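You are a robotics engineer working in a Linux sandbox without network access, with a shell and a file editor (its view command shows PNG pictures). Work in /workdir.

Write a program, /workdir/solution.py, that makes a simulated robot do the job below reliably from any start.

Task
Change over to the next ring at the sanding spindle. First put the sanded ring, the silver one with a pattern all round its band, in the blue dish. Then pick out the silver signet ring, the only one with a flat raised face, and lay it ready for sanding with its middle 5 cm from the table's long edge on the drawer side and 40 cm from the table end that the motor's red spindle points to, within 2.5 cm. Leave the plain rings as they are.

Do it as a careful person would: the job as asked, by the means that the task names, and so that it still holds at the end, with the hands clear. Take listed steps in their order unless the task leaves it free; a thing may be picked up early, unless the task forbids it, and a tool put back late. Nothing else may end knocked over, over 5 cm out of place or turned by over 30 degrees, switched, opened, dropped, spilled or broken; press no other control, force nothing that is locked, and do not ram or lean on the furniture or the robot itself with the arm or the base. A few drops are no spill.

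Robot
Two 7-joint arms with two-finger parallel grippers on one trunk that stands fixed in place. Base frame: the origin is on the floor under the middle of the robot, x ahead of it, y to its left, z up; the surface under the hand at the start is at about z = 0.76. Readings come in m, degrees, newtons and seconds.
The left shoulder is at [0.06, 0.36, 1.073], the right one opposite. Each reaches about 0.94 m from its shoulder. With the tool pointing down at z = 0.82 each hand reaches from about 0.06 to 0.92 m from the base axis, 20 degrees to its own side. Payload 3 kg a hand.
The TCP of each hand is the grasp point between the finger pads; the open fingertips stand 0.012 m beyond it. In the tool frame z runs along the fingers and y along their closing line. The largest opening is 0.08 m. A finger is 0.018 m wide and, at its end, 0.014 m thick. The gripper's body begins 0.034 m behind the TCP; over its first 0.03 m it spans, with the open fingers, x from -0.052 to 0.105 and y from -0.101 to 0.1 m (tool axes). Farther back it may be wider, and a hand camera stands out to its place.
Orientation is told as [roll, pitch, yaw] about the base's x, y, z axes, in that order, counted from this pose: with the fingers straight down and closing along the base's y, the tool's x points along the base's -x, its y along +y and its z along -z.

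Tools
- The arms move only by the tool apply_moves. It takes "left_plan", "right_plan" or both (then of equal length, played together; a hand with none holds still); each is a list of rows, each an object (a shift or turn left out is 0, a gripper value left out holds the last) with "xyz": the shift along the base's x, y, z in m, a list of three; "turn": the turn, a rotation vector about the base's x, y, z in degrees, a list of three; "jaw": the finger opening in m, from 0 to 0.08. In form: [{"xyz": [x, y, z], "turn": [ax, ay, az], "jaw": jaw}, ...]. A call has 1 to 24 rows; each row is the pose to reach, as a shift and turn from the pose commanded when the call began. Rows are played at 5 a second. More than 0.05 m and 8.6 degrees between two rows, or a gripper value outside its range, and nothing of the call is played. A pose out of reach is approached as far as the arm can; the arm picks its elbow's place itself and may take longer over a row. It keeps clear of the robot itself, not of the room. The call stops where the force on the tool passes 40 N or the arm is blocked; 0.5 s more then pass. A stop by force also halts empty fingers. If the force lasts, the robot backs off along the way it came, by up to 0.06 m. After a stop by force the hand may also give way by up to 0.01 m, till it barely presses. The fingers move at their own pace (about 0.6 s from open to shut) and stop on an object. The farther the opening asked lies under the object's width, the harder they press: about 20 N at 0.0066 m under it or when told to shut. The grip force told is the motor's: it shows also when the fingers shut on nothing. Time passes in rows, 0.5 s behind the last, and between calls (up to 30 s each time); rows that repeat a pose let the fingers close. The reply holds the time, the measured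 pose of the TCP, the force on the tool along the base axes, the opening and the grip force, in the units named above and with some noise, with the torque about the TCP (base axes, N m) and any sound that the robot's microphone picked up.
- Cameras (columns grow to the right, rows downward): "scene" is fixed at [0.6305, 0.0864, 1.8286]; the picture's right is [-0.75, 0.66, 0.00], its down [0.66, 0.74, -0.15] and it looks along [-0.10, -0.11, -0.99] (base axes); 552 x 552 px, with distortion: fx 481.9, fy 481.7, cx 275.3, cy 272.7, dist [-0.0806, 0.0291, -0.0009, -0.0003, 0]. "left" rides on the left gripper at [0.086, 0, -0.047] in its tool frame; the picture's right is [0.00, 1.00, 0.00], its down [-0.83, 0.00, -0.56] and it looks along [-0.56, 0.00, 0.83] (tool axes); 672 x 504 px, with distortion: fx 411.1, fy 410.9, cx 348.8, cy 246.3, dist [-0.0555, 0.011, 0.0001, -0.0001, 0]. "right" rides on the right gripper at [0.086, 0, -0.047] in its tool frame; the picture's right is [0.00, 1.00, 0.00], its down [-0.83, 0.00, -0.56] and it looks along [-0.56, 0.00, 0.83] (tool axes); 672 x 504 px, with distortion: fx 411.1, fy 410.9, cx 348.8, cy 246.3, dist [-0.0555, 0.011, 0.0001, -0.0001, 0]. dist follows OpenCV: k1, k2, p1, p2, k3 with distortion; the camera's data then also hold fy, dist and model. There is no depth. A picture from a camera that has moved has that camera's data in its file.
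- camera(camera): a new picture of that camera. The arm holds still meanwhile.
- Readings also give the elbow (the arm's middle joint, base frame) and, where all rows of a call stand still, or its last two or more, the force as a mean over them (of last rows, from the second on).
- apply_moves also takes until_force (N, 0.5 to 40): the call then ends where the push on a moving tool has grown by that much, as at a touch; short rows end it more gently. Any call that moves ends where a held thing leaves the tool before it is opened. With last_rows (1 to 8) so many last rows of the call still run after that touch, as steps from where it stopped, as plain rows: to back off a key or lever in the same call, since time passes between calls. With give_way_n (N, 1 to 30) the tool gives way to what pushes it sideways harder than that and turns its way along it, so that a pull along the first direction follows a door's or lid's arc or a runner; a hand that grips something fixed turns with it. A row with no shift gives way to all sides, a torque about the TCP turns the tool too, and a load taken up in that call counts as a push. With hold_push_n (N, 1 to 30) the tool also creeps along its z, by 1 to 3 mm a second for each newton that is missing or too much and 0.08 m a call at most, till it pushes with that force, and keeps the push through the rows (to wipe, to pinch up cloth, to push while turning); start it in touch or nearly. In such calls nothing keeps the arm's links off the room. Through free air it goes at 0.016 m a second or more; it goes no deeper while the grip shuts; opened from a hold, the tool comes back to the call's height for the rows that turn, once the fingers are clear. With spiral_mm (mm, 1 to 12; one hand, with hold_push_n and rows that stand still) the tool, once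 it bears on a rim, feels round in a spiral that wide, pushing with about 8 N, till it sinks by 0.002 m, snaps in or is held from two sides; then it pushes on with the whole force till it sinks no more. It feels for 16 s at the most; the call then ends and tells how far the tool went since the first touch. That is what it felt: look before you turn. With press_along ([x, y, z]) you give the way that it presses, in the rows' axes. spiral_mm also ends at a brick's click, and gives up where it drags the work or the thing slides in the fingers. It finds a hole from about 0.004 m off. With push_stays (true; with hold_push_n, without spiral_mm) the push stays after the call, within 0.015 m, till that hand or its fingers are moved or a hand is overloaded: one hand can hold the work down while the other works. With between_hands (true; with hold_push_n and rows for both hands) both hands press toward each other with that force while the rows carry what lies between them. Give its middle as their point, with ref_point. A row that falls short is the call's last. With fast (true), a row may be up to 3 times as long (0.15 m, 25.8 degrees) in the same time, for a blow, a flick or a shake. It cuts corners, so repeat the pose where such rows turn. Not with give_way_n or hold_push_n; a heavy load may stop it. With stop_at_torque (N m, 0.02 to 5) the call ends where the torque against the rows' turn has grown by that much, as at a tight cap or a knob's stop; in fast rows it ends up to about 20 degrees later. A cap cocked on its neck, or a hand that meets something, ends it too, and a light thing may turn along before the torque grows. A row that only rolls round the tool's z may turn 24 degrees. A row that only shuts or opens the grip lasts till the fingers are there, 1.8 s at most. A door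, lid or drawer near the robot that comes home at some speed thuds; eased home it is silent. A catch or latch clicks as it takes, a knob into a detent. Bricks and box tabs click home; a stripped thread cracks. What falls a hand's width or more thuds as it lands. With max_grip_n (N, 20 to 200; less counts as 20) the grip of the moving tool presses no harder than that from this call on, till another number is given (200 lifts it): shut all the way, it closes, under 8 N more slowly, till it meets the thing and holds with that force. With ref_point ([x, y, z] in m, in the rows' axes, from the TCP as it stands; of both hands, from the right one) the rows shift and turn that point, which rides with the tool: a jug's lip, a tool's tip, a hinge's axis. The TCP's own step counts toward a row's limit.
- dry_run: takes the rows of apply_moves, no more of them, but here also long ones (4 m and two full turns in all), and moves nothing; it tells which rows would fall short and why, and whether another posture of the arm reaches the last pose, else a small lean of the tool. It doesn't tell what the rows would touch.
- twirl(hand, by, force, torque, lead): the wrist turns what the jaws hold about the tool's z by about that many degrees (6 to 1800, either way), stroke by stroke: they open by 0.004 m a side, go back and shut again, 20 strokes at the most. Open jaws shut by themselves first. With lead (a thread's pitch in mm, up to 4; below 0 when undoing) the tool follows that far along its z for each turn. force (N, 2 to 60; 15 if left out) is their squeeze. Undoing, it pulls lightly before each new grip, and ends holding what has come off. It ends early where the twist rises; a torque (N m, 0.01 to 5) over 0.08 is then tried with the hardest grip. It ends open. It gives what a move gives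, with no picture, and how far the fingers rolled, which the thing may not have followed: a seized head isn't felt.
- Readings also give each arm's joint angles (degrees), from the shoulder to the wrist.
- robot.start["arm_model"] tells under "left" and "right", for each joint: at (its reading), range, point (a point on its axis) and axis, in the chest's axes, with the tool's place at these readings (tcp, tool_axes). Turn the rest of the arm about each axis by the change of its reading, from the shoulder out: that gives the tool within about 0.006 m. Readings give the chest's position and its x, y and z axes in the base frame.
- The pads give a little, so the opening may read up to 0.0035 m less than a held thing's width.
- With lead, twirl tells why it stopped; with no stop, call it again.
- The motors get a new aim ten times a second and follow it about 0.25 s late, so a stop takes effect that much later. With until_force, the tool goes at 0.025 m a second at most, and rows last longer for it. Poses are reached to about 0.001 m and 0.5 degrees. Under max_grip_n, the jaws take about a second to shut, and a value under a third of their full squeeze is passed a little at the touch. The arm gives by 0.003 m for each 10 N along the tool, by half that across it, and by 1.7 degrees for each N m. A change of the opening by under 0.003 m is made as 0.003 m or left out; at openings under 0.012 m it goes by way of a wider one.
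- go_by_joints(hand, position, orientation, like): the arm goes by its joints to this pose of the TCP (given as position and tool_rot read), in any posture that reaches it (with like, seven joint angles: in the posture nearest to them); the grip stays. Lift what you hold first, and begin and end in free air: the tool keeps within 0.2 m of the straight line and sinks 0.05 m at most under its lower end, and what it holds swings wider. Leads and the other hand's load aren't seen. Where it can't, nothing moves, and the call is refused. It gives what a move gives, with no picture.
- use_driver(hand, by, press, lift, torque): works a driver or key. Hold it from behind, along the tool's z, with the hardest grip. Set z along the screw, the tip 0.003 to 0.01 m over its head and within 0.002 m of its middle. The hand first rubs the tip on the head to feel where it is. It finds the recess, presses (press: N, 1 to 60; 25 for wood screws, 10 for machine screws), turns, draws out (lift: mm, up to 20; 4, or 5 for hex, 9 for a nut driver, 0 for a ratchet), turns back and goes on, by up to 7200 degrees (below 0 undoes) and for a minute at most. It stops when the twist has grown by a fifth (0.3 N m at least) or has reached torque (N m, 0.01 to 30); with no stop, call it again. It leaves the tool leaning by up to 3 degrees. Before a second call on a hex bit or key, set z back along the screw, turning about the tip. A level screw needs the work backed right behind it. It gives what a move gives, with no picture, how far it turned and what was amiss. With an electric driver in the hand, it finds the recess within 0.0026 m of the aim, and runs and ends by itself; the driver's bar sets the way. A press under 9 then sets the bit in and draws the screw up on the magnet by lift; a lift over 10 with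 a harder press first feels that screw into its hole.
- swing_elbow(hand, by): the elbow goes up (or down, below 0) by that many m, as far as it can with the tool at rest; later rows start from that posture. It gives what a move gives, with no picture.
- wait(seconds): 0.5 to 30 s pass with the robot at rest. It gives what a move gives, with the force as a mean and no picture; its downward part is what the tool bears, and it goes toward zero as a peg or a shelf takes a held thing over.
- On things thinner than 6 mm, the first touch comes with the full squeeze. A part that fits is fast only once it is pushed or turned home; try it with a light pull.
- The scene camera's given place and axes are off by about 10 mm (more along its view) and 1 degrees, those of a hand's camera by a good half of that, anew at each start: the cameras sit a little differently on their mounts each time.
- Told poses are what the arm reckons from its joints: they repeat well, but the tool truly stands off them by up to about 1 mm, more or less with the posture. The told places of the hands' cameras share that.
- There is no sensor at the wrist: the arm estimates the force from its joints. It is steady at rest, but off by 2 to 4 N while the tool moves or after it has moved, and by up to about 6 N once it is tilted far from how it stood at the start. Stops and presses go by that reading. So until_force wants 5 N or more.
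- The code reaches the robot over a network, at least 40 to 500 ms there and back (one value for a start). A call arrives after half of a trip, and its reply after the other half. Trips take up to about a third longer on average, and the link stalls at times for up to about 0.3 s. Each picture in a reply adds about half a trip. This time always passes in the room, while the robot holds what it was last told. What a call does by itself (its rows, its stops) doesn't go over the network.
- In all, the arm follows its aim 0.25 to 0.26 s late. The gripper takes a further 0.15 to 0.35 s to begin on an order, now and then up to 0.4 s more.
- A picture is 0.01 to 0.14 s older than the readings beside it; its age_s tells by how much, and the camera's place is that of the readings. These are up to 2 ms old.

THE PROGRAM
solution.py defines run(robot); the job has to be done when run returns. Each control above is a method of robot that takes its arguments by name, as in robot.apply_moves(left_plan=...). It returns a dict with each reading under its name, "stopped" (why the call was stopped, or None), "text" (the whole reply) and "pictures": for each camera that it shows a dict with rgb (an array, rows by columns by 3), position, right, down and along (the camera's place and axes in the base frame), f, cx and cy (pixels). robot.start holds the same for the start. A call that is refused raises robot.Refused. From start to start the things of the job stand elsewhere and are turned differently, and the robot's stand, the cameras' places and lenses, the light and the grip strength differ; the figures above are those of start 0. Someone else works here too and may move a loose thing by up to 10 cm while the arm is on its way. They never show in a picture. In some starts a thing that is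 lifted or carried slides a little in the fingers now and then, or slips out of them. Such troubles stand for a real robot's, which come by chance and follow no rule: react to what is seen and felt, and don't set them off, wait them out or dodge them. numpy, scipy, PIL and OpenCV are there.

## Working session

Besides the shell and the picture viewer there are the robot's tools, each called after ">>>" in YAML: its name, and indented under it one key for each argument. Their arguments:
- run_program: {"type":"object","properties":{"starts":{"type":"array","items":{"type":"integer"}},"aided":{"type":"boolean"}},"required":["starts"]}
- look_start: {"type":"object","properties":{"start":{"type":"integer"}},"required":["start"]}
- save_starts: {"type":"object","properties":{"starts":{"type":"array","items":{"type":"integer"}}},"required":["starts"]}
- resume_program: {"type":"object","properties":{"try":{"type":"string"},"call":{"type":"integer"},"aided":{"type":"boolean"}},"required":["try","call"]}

Start 0 reads:
time: 0.0
left_position: [0.5198, 0.2856, 1.0572]
left_tool_rot: [0.0, 0.0, 0.0]
left_ft_force: [0.0, 0.0, 0.0]
left_ft_torque: [0.0, 0.0, 0.0]
left_grip_width: 0.08
left_grasp_force: 0.1
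left_joint angles: [4.5, -13.1, 4.4, 135.3, 1.2, 57.8, 8.2]
left_elbow: [0.068, 0.353, 1.3989]
right_position: [0.5756, -0.1921, 1.0407]
right_tool_rot: [0.0, 0.0, 0.0]
right_ft_force: [0.0, 0.0, 0.0]
right_ft_torque: [0.0, 0.0, 0.0]
right_grip_width: 0.08
right_grasp_force: 0.0
right_joint angles: [13.7, 0.9, 4.3, 122.1, -0.1, 57.0, 18.1]
right_elbow: [0.1428, -0.333, 1.388]
chest position: [-0.0, -0.0001, 1.073]
chest axes: [[1.0, -0.0002, 0.0], [0.0002, 1.0, 0.0], [0.0, 0.0, 1.0]]
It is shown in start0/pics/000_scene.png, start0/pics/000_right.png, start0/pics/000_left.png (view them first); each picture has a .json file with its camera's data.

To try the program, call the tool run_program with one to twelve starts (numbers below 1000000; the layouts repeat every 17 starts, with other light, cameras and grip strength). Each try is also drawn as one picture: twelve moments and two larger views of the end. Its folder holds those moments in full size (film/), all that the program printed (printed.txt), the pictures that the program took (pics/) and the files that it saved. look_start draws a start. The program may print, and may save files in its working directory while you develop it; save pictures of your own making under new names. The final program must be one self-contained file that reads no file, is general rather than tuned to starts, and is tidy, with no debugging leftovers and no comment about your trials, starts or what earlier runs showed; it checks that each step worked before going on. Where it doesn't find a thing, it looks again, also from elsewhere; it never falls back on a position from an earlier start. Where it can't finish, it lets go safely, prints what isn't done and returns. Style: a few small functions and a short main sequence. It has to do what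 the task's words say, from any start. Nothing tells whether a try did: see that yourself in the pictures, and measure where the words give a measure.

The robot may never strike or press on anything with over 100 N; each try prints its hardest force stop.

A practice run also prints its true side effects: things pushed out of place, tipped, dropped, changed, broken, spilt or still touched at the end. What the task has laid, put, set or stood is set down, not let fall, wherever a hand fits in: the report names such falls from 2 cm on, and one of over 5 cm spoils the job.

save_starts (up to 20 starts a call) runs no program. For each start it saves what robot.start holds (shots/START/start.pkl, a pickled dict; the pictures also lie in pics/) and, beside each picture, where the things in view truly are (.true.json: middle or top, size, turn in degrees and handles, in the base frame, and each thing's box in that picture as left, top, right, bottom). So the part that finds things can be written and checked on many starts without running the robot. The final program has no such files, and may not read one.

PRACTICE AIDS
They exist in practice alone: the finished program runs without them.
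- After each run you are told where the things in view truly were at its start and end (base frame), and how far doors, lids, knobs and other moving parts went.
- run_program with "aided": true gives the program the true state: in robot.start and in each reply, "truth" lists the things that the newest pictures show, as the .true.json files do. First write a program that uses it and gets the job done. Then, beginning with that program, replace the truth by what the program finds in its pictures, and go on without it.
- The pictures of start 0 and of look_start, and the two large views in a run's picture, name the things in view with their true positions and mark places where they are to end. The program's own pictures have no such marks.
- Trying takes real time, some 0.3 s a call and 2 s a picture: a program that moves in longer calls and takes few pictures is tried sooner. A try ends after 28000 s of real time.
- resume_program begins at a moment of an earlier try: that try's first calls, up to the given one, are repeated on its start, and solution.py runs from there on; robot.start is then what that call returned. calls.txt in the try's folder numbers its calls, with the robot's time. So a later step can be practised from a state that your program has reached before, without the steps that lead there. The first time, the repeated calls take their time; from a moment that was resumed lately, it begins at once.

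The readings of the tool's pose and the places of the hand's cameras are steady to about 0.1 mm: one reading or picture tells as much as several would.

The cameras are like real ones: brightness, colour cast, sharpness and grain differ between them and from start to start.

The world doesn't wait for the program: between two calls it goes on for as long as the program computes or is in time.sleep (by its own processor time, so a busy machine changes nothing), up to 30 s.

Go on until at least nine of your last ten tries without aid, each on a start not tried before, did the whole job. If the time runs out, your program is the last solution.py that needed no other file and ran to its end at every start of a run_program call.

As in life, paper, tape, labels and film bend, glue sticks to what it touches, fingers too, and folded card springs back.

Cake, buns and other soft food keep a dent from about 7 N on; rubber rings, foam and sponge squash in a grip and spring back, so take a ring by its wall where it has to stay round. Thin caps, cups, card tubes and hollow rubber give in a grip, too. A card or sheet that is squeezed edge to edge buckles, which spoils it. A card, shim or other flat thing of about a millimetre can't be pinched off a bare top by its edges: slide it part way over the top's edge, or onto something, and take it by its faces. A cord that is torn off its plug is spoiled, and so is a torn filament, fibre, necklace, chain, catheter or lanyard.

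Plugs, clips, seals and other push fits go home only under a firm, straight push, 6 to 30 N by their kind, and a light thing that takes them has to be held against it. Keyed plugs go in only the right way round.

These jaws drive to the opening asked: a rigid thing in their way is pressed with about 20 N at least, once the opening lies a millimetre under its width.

```bash
cd /workdir; ls -laR . | head -50; cat start0/pics/*.json; nproc; python3 -c "import cv2,scipy,numpy;print(cv2.__version__,scipy.__version__,numpy.__version__)"
```

```text
.:
total 16
drwxr-xr-x  4 agent agent 4096 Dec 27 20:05 .
drwxr-xr-x 22 root  root  4096 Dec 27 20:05 ..
drwxr-xr-x  2 agent agent 4096 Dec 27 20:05 pics
drwxr-xr-x  3 agent agent 4096 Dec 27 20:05 start0

./pics:
total 8
drwxr-xr-x 2 agent agent 4096 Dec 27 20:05 .
drwxr-xr-x 4 agent agent 4096 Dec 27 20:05 ..

./start0:
total 12
drwxr-xr-x 3 agent agent 4096 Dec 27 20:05 .
drwxr-xr-x 4 agent agent 4096 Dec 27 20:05 ..
drwxr-xr-x 2 agent agent 4096 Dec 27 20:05 pics

./start0/pics:
total 1436
drwxr-xr-x 2 agent agent   4096 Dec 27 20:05 .
drwxr-xr-x 3 agent agent   4096 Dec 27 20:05 ..
-rw-r--r-- 1 agent agent    274 Jan  1  1970 000_left.json
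-rw-r--r-- 1 agent agent 537788 Jan  1  1970 000_left.png
-rw-r--r-- 1 agent agent    272 Jan  1  1970 000_right.json
-rw-r--r-- 1 agent agent 432850 Jan  1  1970 000_right.png
-rw-r--r-- 1 agent agent    278 Jan  1  1970 000_scene.json
-rw-r--r-- 1 agent agent 472351 Jan  1  1970 000_scene.png
{"position": [0.4342, 0.2851, 1.1041], "right": [-0.0007, 1.0, -0.0002], "down": [0.8271, 0.0006, 0.5621], "along": [0.5621, 0.0002, -0.8271], "f": 411.1, "cx": 348.8, "cy": 246.3, "fy": 410.9, "dist": [-0.0555, 0.011, 0.0001, -0.0001, 0], "model": "radial", "age_s": 0.116}{"position": [0.4892, -0.1922, 1.0883], "right": [0.0002, 1.0, -0.0002], "down": [0.8266, -0.0, 0.5627], "along": [0.5627, -0.0003, -0.8266], "f": 411.1, "cx": 348.8, "cy": 246.3, "fy": 410.9, "dist": [-0.0555, 0.011, 0.0001, -0.0001, 0], "model": "radial", "age_s": 0.13}{"position": [0.6305, 0.0864, 1.8286], "right": [-0.7489, 0.6627, 0.0], "down": [0.6555, 0.7408, -0.1466], "along": [-0.0971, -0.1098, -0.9892], "f": 481.9, "cx": 275.3, "cy": 272.7, "fy": 481.7, "dist": [-0.0806, 0.0291, -0.0009, -0.0003, 0], "model": "radial", "age_s": 0.113}2
4.12.0 1.16.1 2.3.5
```

View /workdir/start0/pics/000_scene.png

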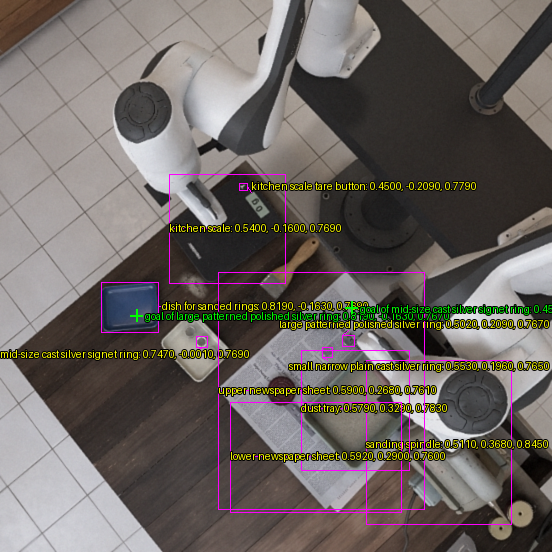

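View /workdir/start0/pics/000_right.png

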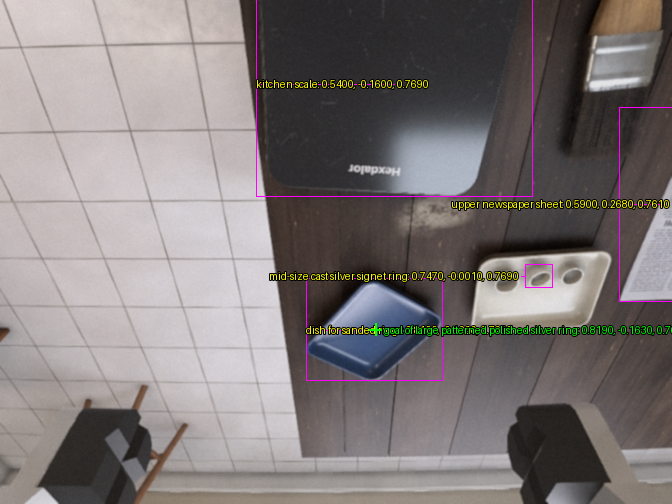

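View /workdir/start0/pics/000_left.png

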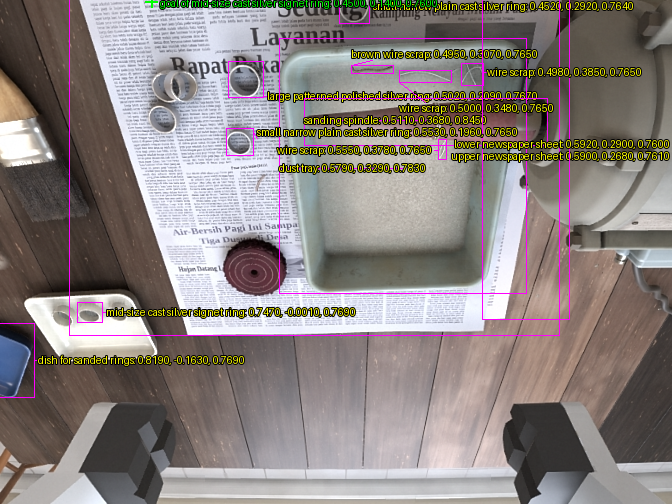

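>>> save_starts:
  starts: [0,1,2,3,4,5,6,7,8,9,10,11,12,13,14,15,16]

```text
shots/0: start.pkl, pics/000_scene.true.json, pics/000_right.true.json, pics/000_left.true.json
shots/1: start.pkl, pics/000_scene.true.json, pics/000_right.true.json, pics/000_left.true.json
shots/2: start.pkl, pics/000_scene.true.json, pics/000_right.true.json, pics/000_left.true.json
shots/3: start.pkl, pics/000_scene.true.json, pics/000_right.true.json, pics/000_left.true.json
shots/4: start.pkl, pics/000_scene.true.json, pics/000_right.true.json, pics/000_left.true.json
shots/5: start.pkl, pics/000_scene.true.json, pics/000_right.true.json, pics/000_left.true.json
shots/6: start.pkl, pics/000_scene.true.json, pics/000_right.true.json, pics/000_left.true.json
shots/7: start.pkl, pics/000_scene.true.json, pics/000_right.true.json, pics/000_left.true.json
shots/8: start.pkl, pics/000_scene.true.json, pics/000_right.true.json, pics/000_left.true.json
shots/9: start.pkl, pics/000_scene.true.json, pics/000_right.true.json, pics/000_left.true.json
shots/10: start.pkl, pics/000_scene.true.json, pics/000_right.true.json, pics/000_left.true.json
shots/11: start.pkl, pics/000_scene.true.json, pics/000_right.true.json, pics/000_left.true.json
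shots/12: start.pkl, pics/000_scene.true.json, pics/000_right.true.json, pics/000_left.true.json
shots/13: start.pkl, pics/000_scene.true.json, pics/000_right.true.json, pics/000_left.true.json
shots/14: start.pkl, pics/000_scene.true.json, pics/000_right.true.json, pics/000_left.true.json
shots/15: start.pkl, pics/000_scene.true.json, pics/000_right.true.json, pics/000_left.true.json
shots/16: start.pkl, pics/000_scene.true.json, pics/000_right.true.json, pics/000_left.true.json
```

```bash
cd /workdir; ls -R shots/0; for f in shots/0/pics/*.true.json; do echo $f; cat $f; echo; done; python3 -c "
import pickle
d=pickle.load(open('shots/0/start.pkl','rb'))
for k,v in d.items():
    if k=='pictures':
        for c,p in v.items(): print(c,{a:(b if a!='rgb' else b.shape) for a,b in p.items()})
    else: print(k,v)
"; pip list 2>/dev/null
```

```text
shots/0:
pics
start.pkl

shots/0/pics:
000_left.json
000_left.png
000_left.true.json
000_right.json
000_right.png
000_right.true.json
000_scene.json
000_scene.png
000_scene.true.json
shots/0/pics/000_left.true.json
{"time_s": 0.0, "things": [{"name": "large patterned polished silver ring", "centre": [0.502, 0.209, 0.767], "size": [0.024, 0.024, 0.014], "yaw": 131.0, "tilt": 0, "foot_top_z": [0.761, 0.774], "box": [228, 61, 263, 97]}, {"name": "dish for sanded rings", "centre": [0.819, -0.163, 0.769], "size": [0.125, 0.1, 0.018], "yaw": -35.0, "tilt": 0, "foot_top_z": [0.76, 0.778], "box": [-5, 323, 34, 397]}, {"name": "mid-size cast silver signet ring", "centre": [0.747, -0.001, 0.769], "size": [0.023, 0.022, 0.012], "yaw": -140.0, "tilt": 6, "foot_top_z": [0.762, 0.776], "box": [77, 302, 102, 322]}, {"name": "newspaper before the tray", "top": [0.44, 0.2, 0.762], "size": [0.17, 0.048], "yaw": -90.0}, {"name": "sanding spindle",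 "centre": [0.511, 0.368, 0.845], "moves": "turns", "axis": [0.0, -1.0, 0.0], "pivot": [0.511, 0.447, 0.845], "now": 0.0, "shut_open": [0.0, 360.0], "box": [304, 98, 547, 145]}, {"name": "kitchen scale", "centre": [0.54, -0.16, 0.769], "size": [0.17, 0.22, 0.018], "yaw": -94.0, "tilt": 0, "foot_top_z": [0.76, 0.778]}, {"name": "kitchen scale tare button", "centre": [0.45, -0.209, 0.779], "handles": [[0.45, -0.209, 0.781]], "moves": "slides", "axis": [0.0, 0.0, -1.0], "now": -0.0, "shut_open": [0.0, 0.002]}, {"name": "dust tray", "centre": [0.579, 0.329, 0.783], "size": [0.163, 0.207, 0.045], "yaw": -87.0, "tilt": 0, "foot_top_z": [0.761, 0.806], "box": [279, 38, 526, 293]}, {"name": "brown wire scrap", "centre": [0.495, 0.307, 0.765], "size": [0.033, 0.006, 0.002], "yaw": -90.0, "tilt": 0, "foot_top_z": [0.764, 0.766], "box": [351, 65, 393, 73]}, {"name": "wire scrap", "centre": [0.5, 0.348, 0.765], "size": [0.042, 0.009, 0.002], "yaw": -90.0, "tilt": 0, "foot_top_z": [0.764, 0.766], "box": [399, 70, 451, 82]}, {"name": "small narrow plain cast silver ring", "centre": [0.452, 0.292, 0.764], "size": [0.021, 0.021, 0.007], "yaw": -90.0, "tilt": 0, "foot_top_z": [0.761, 0.768], "box": [339, -10, 369, 23]}, {"name": "upper newspaper sheet", "centre": [0.59, 0.268, 0.761], "corners": [[0.787, 0.1, 0.764], [0.778, 0.445, 0.766], [0.393, 0.435, 0.761], [0.402, 0.091, 0.765]], "top_z": 0.766, "own_corners": [[0.393, 0.435, 0.761], [0.402, 0.091, 0.765], [0.787, 0.1, 0.764], [0.778, 0.445, 0.766]], "lies_open": 1.0, "box": [69, -21, 559, 335]}, {"name": "lower newspaper sheet", "centre": [0.592, 0.29, 0.76], "corners": [[0.788, 0.139, 0.761], [0.764, 0.468, 0.761], [0.395, 0.441, 0.76], [0.42, 0.112, 0.76]], "top_z": 0.761, "own_corners": [[0.395, 0.441, 0.76], [0.42, 0.112, 0.76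], [0.788, 0.139, 0.761], [0.764, 0.468, 0.761]], "lies_open": 1.0, "box": [482, -23, 569, 319]}, {"name": "wire scrap", "centre": [0.555, 0.378, 0.765], "size": [0.023, 0.029, 0.002], "yaw": -90.0, "tilt": 0, "foot_top_z": [0.764, 0.766], "box": [438, 139, 446, 159]}, {"name": "small narrow plain cast silver ring", "centre": [0.553, 0.196, 0.765], "size": [0.021, 0.021, 0.008], "yaw": -90.0, "tilt": 0, "foot_top_z": [0.761, 0.769], "box": [226, 128, 253, 155]}, {"name": "wire scrap", "centre": [0.498, 0.385, 0.765], "size": [0.017, 0.018, 0.002], "yaw": -90.0, "tilt": 0, "foot_top_z": [0.764, 0.766], "box": [461, 63, 483, 85]}]}
shots/0/pics/000_right.true.json
{"time_s": 0.0, "things": [{"name": "large patterned polished silver ring", "centre": [0.502, 0.209, 0.767], "size": [0.024, 0.024, 0.014], "yaw": 131.0, "tilt": 0, "foot_top_z": [0.761, 0.774]}, {"name": "dish for sanded rings", "centre": [0.819, -0.163, 0.769], "size": [0.125, 0.1, 0.018], "yaw": -35.0, "tilt": 0, "foot_top_z": [0.76, 0.778], "box": [306, 278, 442, 380]}, {"name": "mid-size cast silver signet ring", "centre": [0.747, -0.001, 0.769], "size": [0.023, 0.022, 0.012], "yaw": -140.0, "tilt": 6, "foot_top_z": [0.762, 0.776], "box": [525, 264, 552, 287]}, {"name": "newspaper before the tray", "top": [0.44, 0.2, 0.762], "size": [0.17, 0.048], "yaw": -90.0}, {"name": "sanding spindle", "centre": [0.511, 0.368, 0.845], "moves": "turns", "axis": [0.0, -1.0, 0.0], "pivot": [0.511, 0.447, 0.845], "now": 0.0, "shut_open": [0.0, 360.0]}, {"name": "kitchen scale", "centre": [0.54, -0.16, 0.769], "size": [0.17, 0.22, 0.018], "yaw": -94.0, "tilt": 0, "foot_top_z": [0.76, 0.778], "box": [256, -23, 532, 196]}, {"name": "kitchen scale tare button", "centre": [0.45, -0.209, 0.779], "handles": [[0.45, -0.209, 0.781]],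 "moves": "slides", "axis": [0.0, 0.0, -1.0], "now": -0.0, "shut_open": [0.0, 0.002]}, {"name": "dust tray", "centre": [0.579, 0.329, 0.783], "size": [0.163, 0.207, 0.045], "yaw": -87.0, "tilt": 0, "foot_top_z": [0.761, 0.806]}, {"name": "brown wire scrap", "centre": [0.495, 0.307, 0.765], "size": [0.033, 0.006, 0.002], "yaw": -90.0, "tilt": 0, "foot_top_z": [0.764, 0.766]}, {"name": "wire scrap", "centre": [0.5, 0.348, 0.765], "size": [0.042, 0.009, 0.002], "yaw": -90.0, "tilt": 0, "foot_top_z": [0.764, 0.766]}, {"name": "small narrow plain cast silver ring", "centre": [0.452, 0.292, 0.764], "size": [0.021, 0.021, 0.007], "yaw": -90.0, "tilt": 0, "foot_top_z": [0.761, 0.768]}, {"name": "upper newspaper sheet", "centre": [0.59, 0.268, 0.761], "corners": [[0.787, 0.1, 0.764], [0.778, 0.445, 0.766], [0.393, 0.435, 0.761], [0.402, 0.091, 0.765]], "top_z": 0.766, "own_corners": [[0.393, 0.435, 0.761], [0.402, 0.091, 0.765], [0.787, 0.1, 0.764], [0.778, 0.445, 0.766]], "lies_open": 1.0, "box": [619, 107, 703, 301]}, {"name": "lower newspaper sheet", "centre": [0.592, 0.29, 0.76], "corners": [[0.788, 0.139, 0.761], [0.764, 0.468, 0.761], [0.395, 0.441, 0.76], [0.42, 0.112, 0.76]], "top_z": 0.761, "own_corners": [[0.395, 0.441, 0.76], [0.42, 0.112, 0.76], [0.788, 0.139, 0.761], [0.764, 0.468, 0.761]], "lies_open": 1.0}, {"name": "wire scrap", "centre": [0.555, 0.378, 0.765], "size": [0.023, 0.029, 0.002], "yaw": -90.0, "tilt": 0, "foot_top_z": [0.764, 0.766]}, {"name": "small narrow plain cast silver ring", "centre": [0.553, 0.196, 0.765], "size": [0.021, 0.021, 0.008], "yaw": -90.0, "tilt": 0, "foot_top_z": [0.761, 0.769]}, {"name": "wire scrap", "centre": [0.498, 0.385, 0.765], "size": [0.017, 0.018, 0.002], "yaw": -90.0, "tilt": 0, "foot_top_z": [0.764, 0.766]}]}
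shots/0/pics/000_scene.true.json
{"time_s": 0.0, "things": [{"name": "large patterned polished silver ring", "centre": [0.502, 0.209, 0.767], "size": [0.024, 0.024, 0.014], "yaw": 131.0, "tilt": 0, "foot_top_z": [0.761, 0.774], "box": [342, 335, 354, 346]}, {"name": "dish for sanded rings", "centre": [0.819, -0.163, 0.769], "size": [0.125, 0.1, 0.018], "yaw": -35.0, "tilt": 0, "foot_top_z": [0.76, 0.778], "box": [101, 282, 158, 332]}, {"name": "mid-size cast silver signet ring", "centre": [0.747, -0.001, 0.769], "size": [0.023, 0.022, 0.012], "yaw": -140.0, "tilt": 6, "foot_top_z": [0.762, 0.776], "box": [196, 336, 207, 347]}, {"name": "newspaper before the tray", "top": [0.44, 0.2, 0.762], "size": [0.17, 0.048], "yaw": -90.0}, {"name": "sanding spindle", "centre": [0.511, 0.368, 0.845], "moves": "turns", "axis": [0.0, -1.0, 0.0], "pivot": [0.511, 0.447, 0.845], "now": 0.0, "shut_open": [0.0, 360.0], "box": [366, 360, 511, 524]}, {"name": "kitchen scale", "centre": [0.54, -0.16, 0.769], "size": [0.17, 0.22, 0.018], "yaw": -94.0, "tilt": 0, "foot_top_z": [0.76, 0.778], "box": [169, 174, 285, 283]}, {"name": "kitchen scale tare button", "centre": [0.45, -0.209, 0.779], "handles": [[0.45, -0.209, 0.781]], "moves": "slides", "axis": [0.0, 0.0, -1.0], "now": -0.0, "shut_open": [0.0, 0.002], "box": [239, 183, 247, 190]}, {"name": "dust tray", "centre": [0.579, 0.329, 0.783], "size": [0.163, 0.207, 0.045], "yaw": -87.0, "tilt": 0, "foot_top_z": [0.761, 0.806], "box": [301, 350, 409, 470]}, {"name": "brown wire scrap", "centre": [0.495, 0.307, 0.765], "size": [0.033, 0.006, 0.002], "yaw": -90.0, "tilt": 0, "foot_top_z": [0.764, 0.766]}, {"name": "wire scrap", "centre": [0.5, 0.348, 0.765], "size": [0.042, 0.009, 0.002], "yaw": -90.0, "tilt": 0, "foot_top_z": [0.764, 0.766]}, {"name":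 "small narrow plain cast silver ring", "centre": [0.452, 0.292, 0.764], "size": [0.021, 0.021, 0.007], "yaw": -90.0, "tilt": 0, "foot_top_z": [0.761, 0.768]}, {"name": "upper newspaper sheet", "centre": [0.59, 0.268, 0.761], "corners": [[0.787, 0.1, 0.764], [0.778, 0.445, 0.766], [0.393, 0.435, 0.761], [0.402, 0.091, 0.765]], "top_z": 0.766, "own_corners": [[0.393, 0.435, 0.761], [0.402, 0.091, 0.765], [0.787, 0.1, 0.764], [0.778, 0.445, 0.766]], "lies_open": 1.0, "box": [218, 272, 424, 509]}, {"name": "lower newspaper sheet", "centre": [0.592, 0.29, 0.76], "corners": [[0.788, 0.139, 0.761], [0.764, 0.468, 0.761], [0.395, 0.441, 0.76], [0.42, 0.112, 0.76]], "top_z": 0.761, "own_corners": [[0.395, 0.441, 0.76], [0.42, 0.112, 0.76], [0.788, 0.139, 0.761], [0.764, 0.468, 0.761]], "lies_open": 1.0, "box": [230, 402, 401, 512]}, {"name": "wire scrap", "centre": [0.555, 0.378, 0.765], "size": [0.023, 0.029, 0.002], "yaw": -90.0, "tilt": 0, "foot_top_z": [0.764, 0.766]}, {"name": "small narrow plain cast silver ring", "centre": [0.553, 0.196, 0.765], "size": [0.021, 0.021, 0.008], "yaw": -90.0, "tilt": 0, "foot_top_z": [0.761, 0.769], "box": [322, 347, 332, 357]}, {"name": "wire scrap", "centre": [0.498, 0.385, 0.765], "size": [0.017, 0.018, 0.002], "yaw": -90.0, "tilt": 0, "foot_top_z": [0.764, 0.766]}]}
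stopped None
text time: 0.0
left_position: [0.5198, 0.2856, 1.0572]
left_tool_rot: [0.0, 0.0, 0.0]
left_ft_force: [0.0, 0.0, 0.0]
left_ft_torque: [0.0, 0.0, 0.0]
left_grip_width: 0.08
left_grasp_force: 0.1
left_joint angles: [4.5, -13.1, 4.4, 135.3, 1.2, 57.8, 8.2]
left_elbow: [0.068, 0.353, 1.3989]
right_position: [0.5756, -0.1921, 1.0407]
right_tool_rot: [0.0, 0.0, 0.0]
right_ft_force: [0.0, 0.0, 0.0]
right_ft_torque: [0.0, 0.0, 0.0]
right_grip_width: 0.08
right_grasp_force: 0.0
right_joint angles: [13.7, 0.9, 4.3, 122.1, -0.1, 57.0, 18.1]
right_elbow: [0.1428, -0.333, 1.388]
chest position: [-0.0, -0.0001, 1.073]
chest axes: [[1.0, -0.0002, 0.0], [0.0002, 1.0, 0.0], [0.0, 0.0, 1.0]]
time 0.0
left_position [0.5198, 0.2856, 1.0572]
left_tool_rot [0.0, 0.0, 0.0]
left_ft_force [0.0, 0.0, 0.0]
left_ft_torque [0.0, 0.0, 0.0]
left_grip_width 0.08
left_grasp_force 0.1
left_joint angles [4.5, -13.1, 4.4, 135.3, 1.2, 57.8, 8.2]
left_elbow [0.068, 0.353, 1.3989]
right_position [0.5756, -0.1921, 1.0407]
right_tool_rot [0.0, 0.0, 0.0]
right_ft_force [0.0, 0.0, 0.0]
right_ft_torque [0.0, 0.0, 0.0]
right_grip_width 0.08
right_grasp_force 0.0
right_joint angles [13.7, 0.9, 4.3, 122.1, -0.1, 57.0, 18.1]
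right_elbow [0.1428, -0.333, 1.388]
chest position [-0.0, -0.0001, 1.073]
chest axes [[1.0, -0.0002, 0.0], [0.0002, 1.0, 0.0], [0.0, 0.0, 1.0]]
scene {'position': array([0.6305, 0.0864, 1.8286]), 'right': array([-0.7489,  0.6627,  0.    ]), 'down': array([ 0.6555,  0.7408, -0.1466]), 'along': array([-0.0971, -0.1098, -0.9892]), 'f': 481.9, 'cx': 275.3, 'cy': 272.7, 'fy': 481.7, 'dist': array([-0.0806,  0.0291, -0.0009, -0.0003,  0.    ]), 'model': 'radial', 'age_s': 0.113, 'rgb': (552, 552, 3)}
right {'position': array([ 0.4892, -0.1922,  1.0883]), 'right': array([ 2.e-04,  1.e+00, -2.e-04]), 'down': array([ 0.8266, -0.    ,  0.5627]), 'along': array([ 5.627e-01, -3.000e-04, -8.266e-01]), 'f': 411.1, 'cx': 348.8, 'cy': 246.3, 'fy': 410.9, 'dist': array([-0.0555,  0.011 ,  0.0001, -0.0001,  0.    ]), 'model': 'radial', 'age_s': 0.13, 'rgb': (504, 672, 3)}
left {'position': array([0.4342, 0.2851, 1.1041]), 'right': array([-7.e-04,  1.e+00, -2.e-04]), 'down': array([8.271e-01, 6.000e-04, 5.621e-01]), 'along': array([ 5.621e-01,  2.000e-04, -8.271e-01]), 'f': 411.1, 'cx': 348.8, 'cy': 246.3, 'fy': 410.9, 'dist': array([-0.0555,  0.011 ,  0.0001, -0.0001,  0.    ]), 'model': 'radial', 'age_s': 0.116, 'rgb': (504, 672, 3)}
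arm_model {'left': {'at': [4.55, -13.09, 4.44, 135.3, 1.22, 57.77, 8.22], 'range': [[-164.0, 164.0], [-99.0, 99.0], [-164.0, 164.0], [6.0, 174.0], [-164.0, 164.0], [-33.0, 179.0], [-209.0, 119.0]], 'point': [[0.06, 0.36, 0.0], [0.06, 0.36, 0.0], [-0.0113, 0.3657, 0.3078], [0.068, 0.3529, 0.3264], [0.4328, 0.2984, 0.1913], [0.4328, 0.2984, 0.1913], [0.5198, 0.2858, 0.0843]], 'axis': [[0.0, 0.0, -1.0], [0.0793, 0.9969, 0.0], [0.2257, -0.018, -0.974], [0.1543, 0.9879, 0.0175], [-0.837, 0.1212, 0.5336], [0.1431, 0.9897, -0.0004], [0.0004, 0.0004, 1.0]], 'slides': [False, False, False, False, False, False, False], 'tcp': [0.5198, 0.2857, -0.0157], 'tool_axes': [[-1.0, 0.0, 0.0004], [0.0, 1.0, -0.0004], [-0.0004, -0.0004, -1.0]]}, 'right': {'at': [13.73, 0.88, 4.33, 122.11, -0.1, 57.0, 18.12], 'range': [[-164.0, 164.0], [-99.0, 99.0], [-164.0, 164.0], [6.0, 174.0], [-164.0, 164.0], [-33.0, 179.0], [-209.0, 119.0]], 'point': [[0.06, -0.36, 0.0], [0.06, -0.36, 0.0], [0.0647, -0.3588, 0.316], [0.1432, -0.3333, 0.3147], [0.492, -0.2194, 0.1748], [0.492, -0.2194, 0.1748], [0.5757, -0.1921, 0.0678]], 'axis': [[0.0, 0.0, 1.0], [-0.2373, 0.9714, 0.0], [0.015, 0.0037, 0.9999], [-0.3099, 0.9508, 0.0012], [0.7973, 0.2605, -0.5445], [-0.3108, 0.9505, -0.0003], [0.0003, -0.0003, -1.0]], 'slides': [False, False, False, False, False, False, False], 'tcp': [0.5757, -0.1921, -0.0322], 'tool_axes': [[-1.0, 0.0003, -0.0003], [0.0003, 1.0, -0.0003], [0.0003, -0.0003, -1.0]]}}
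```

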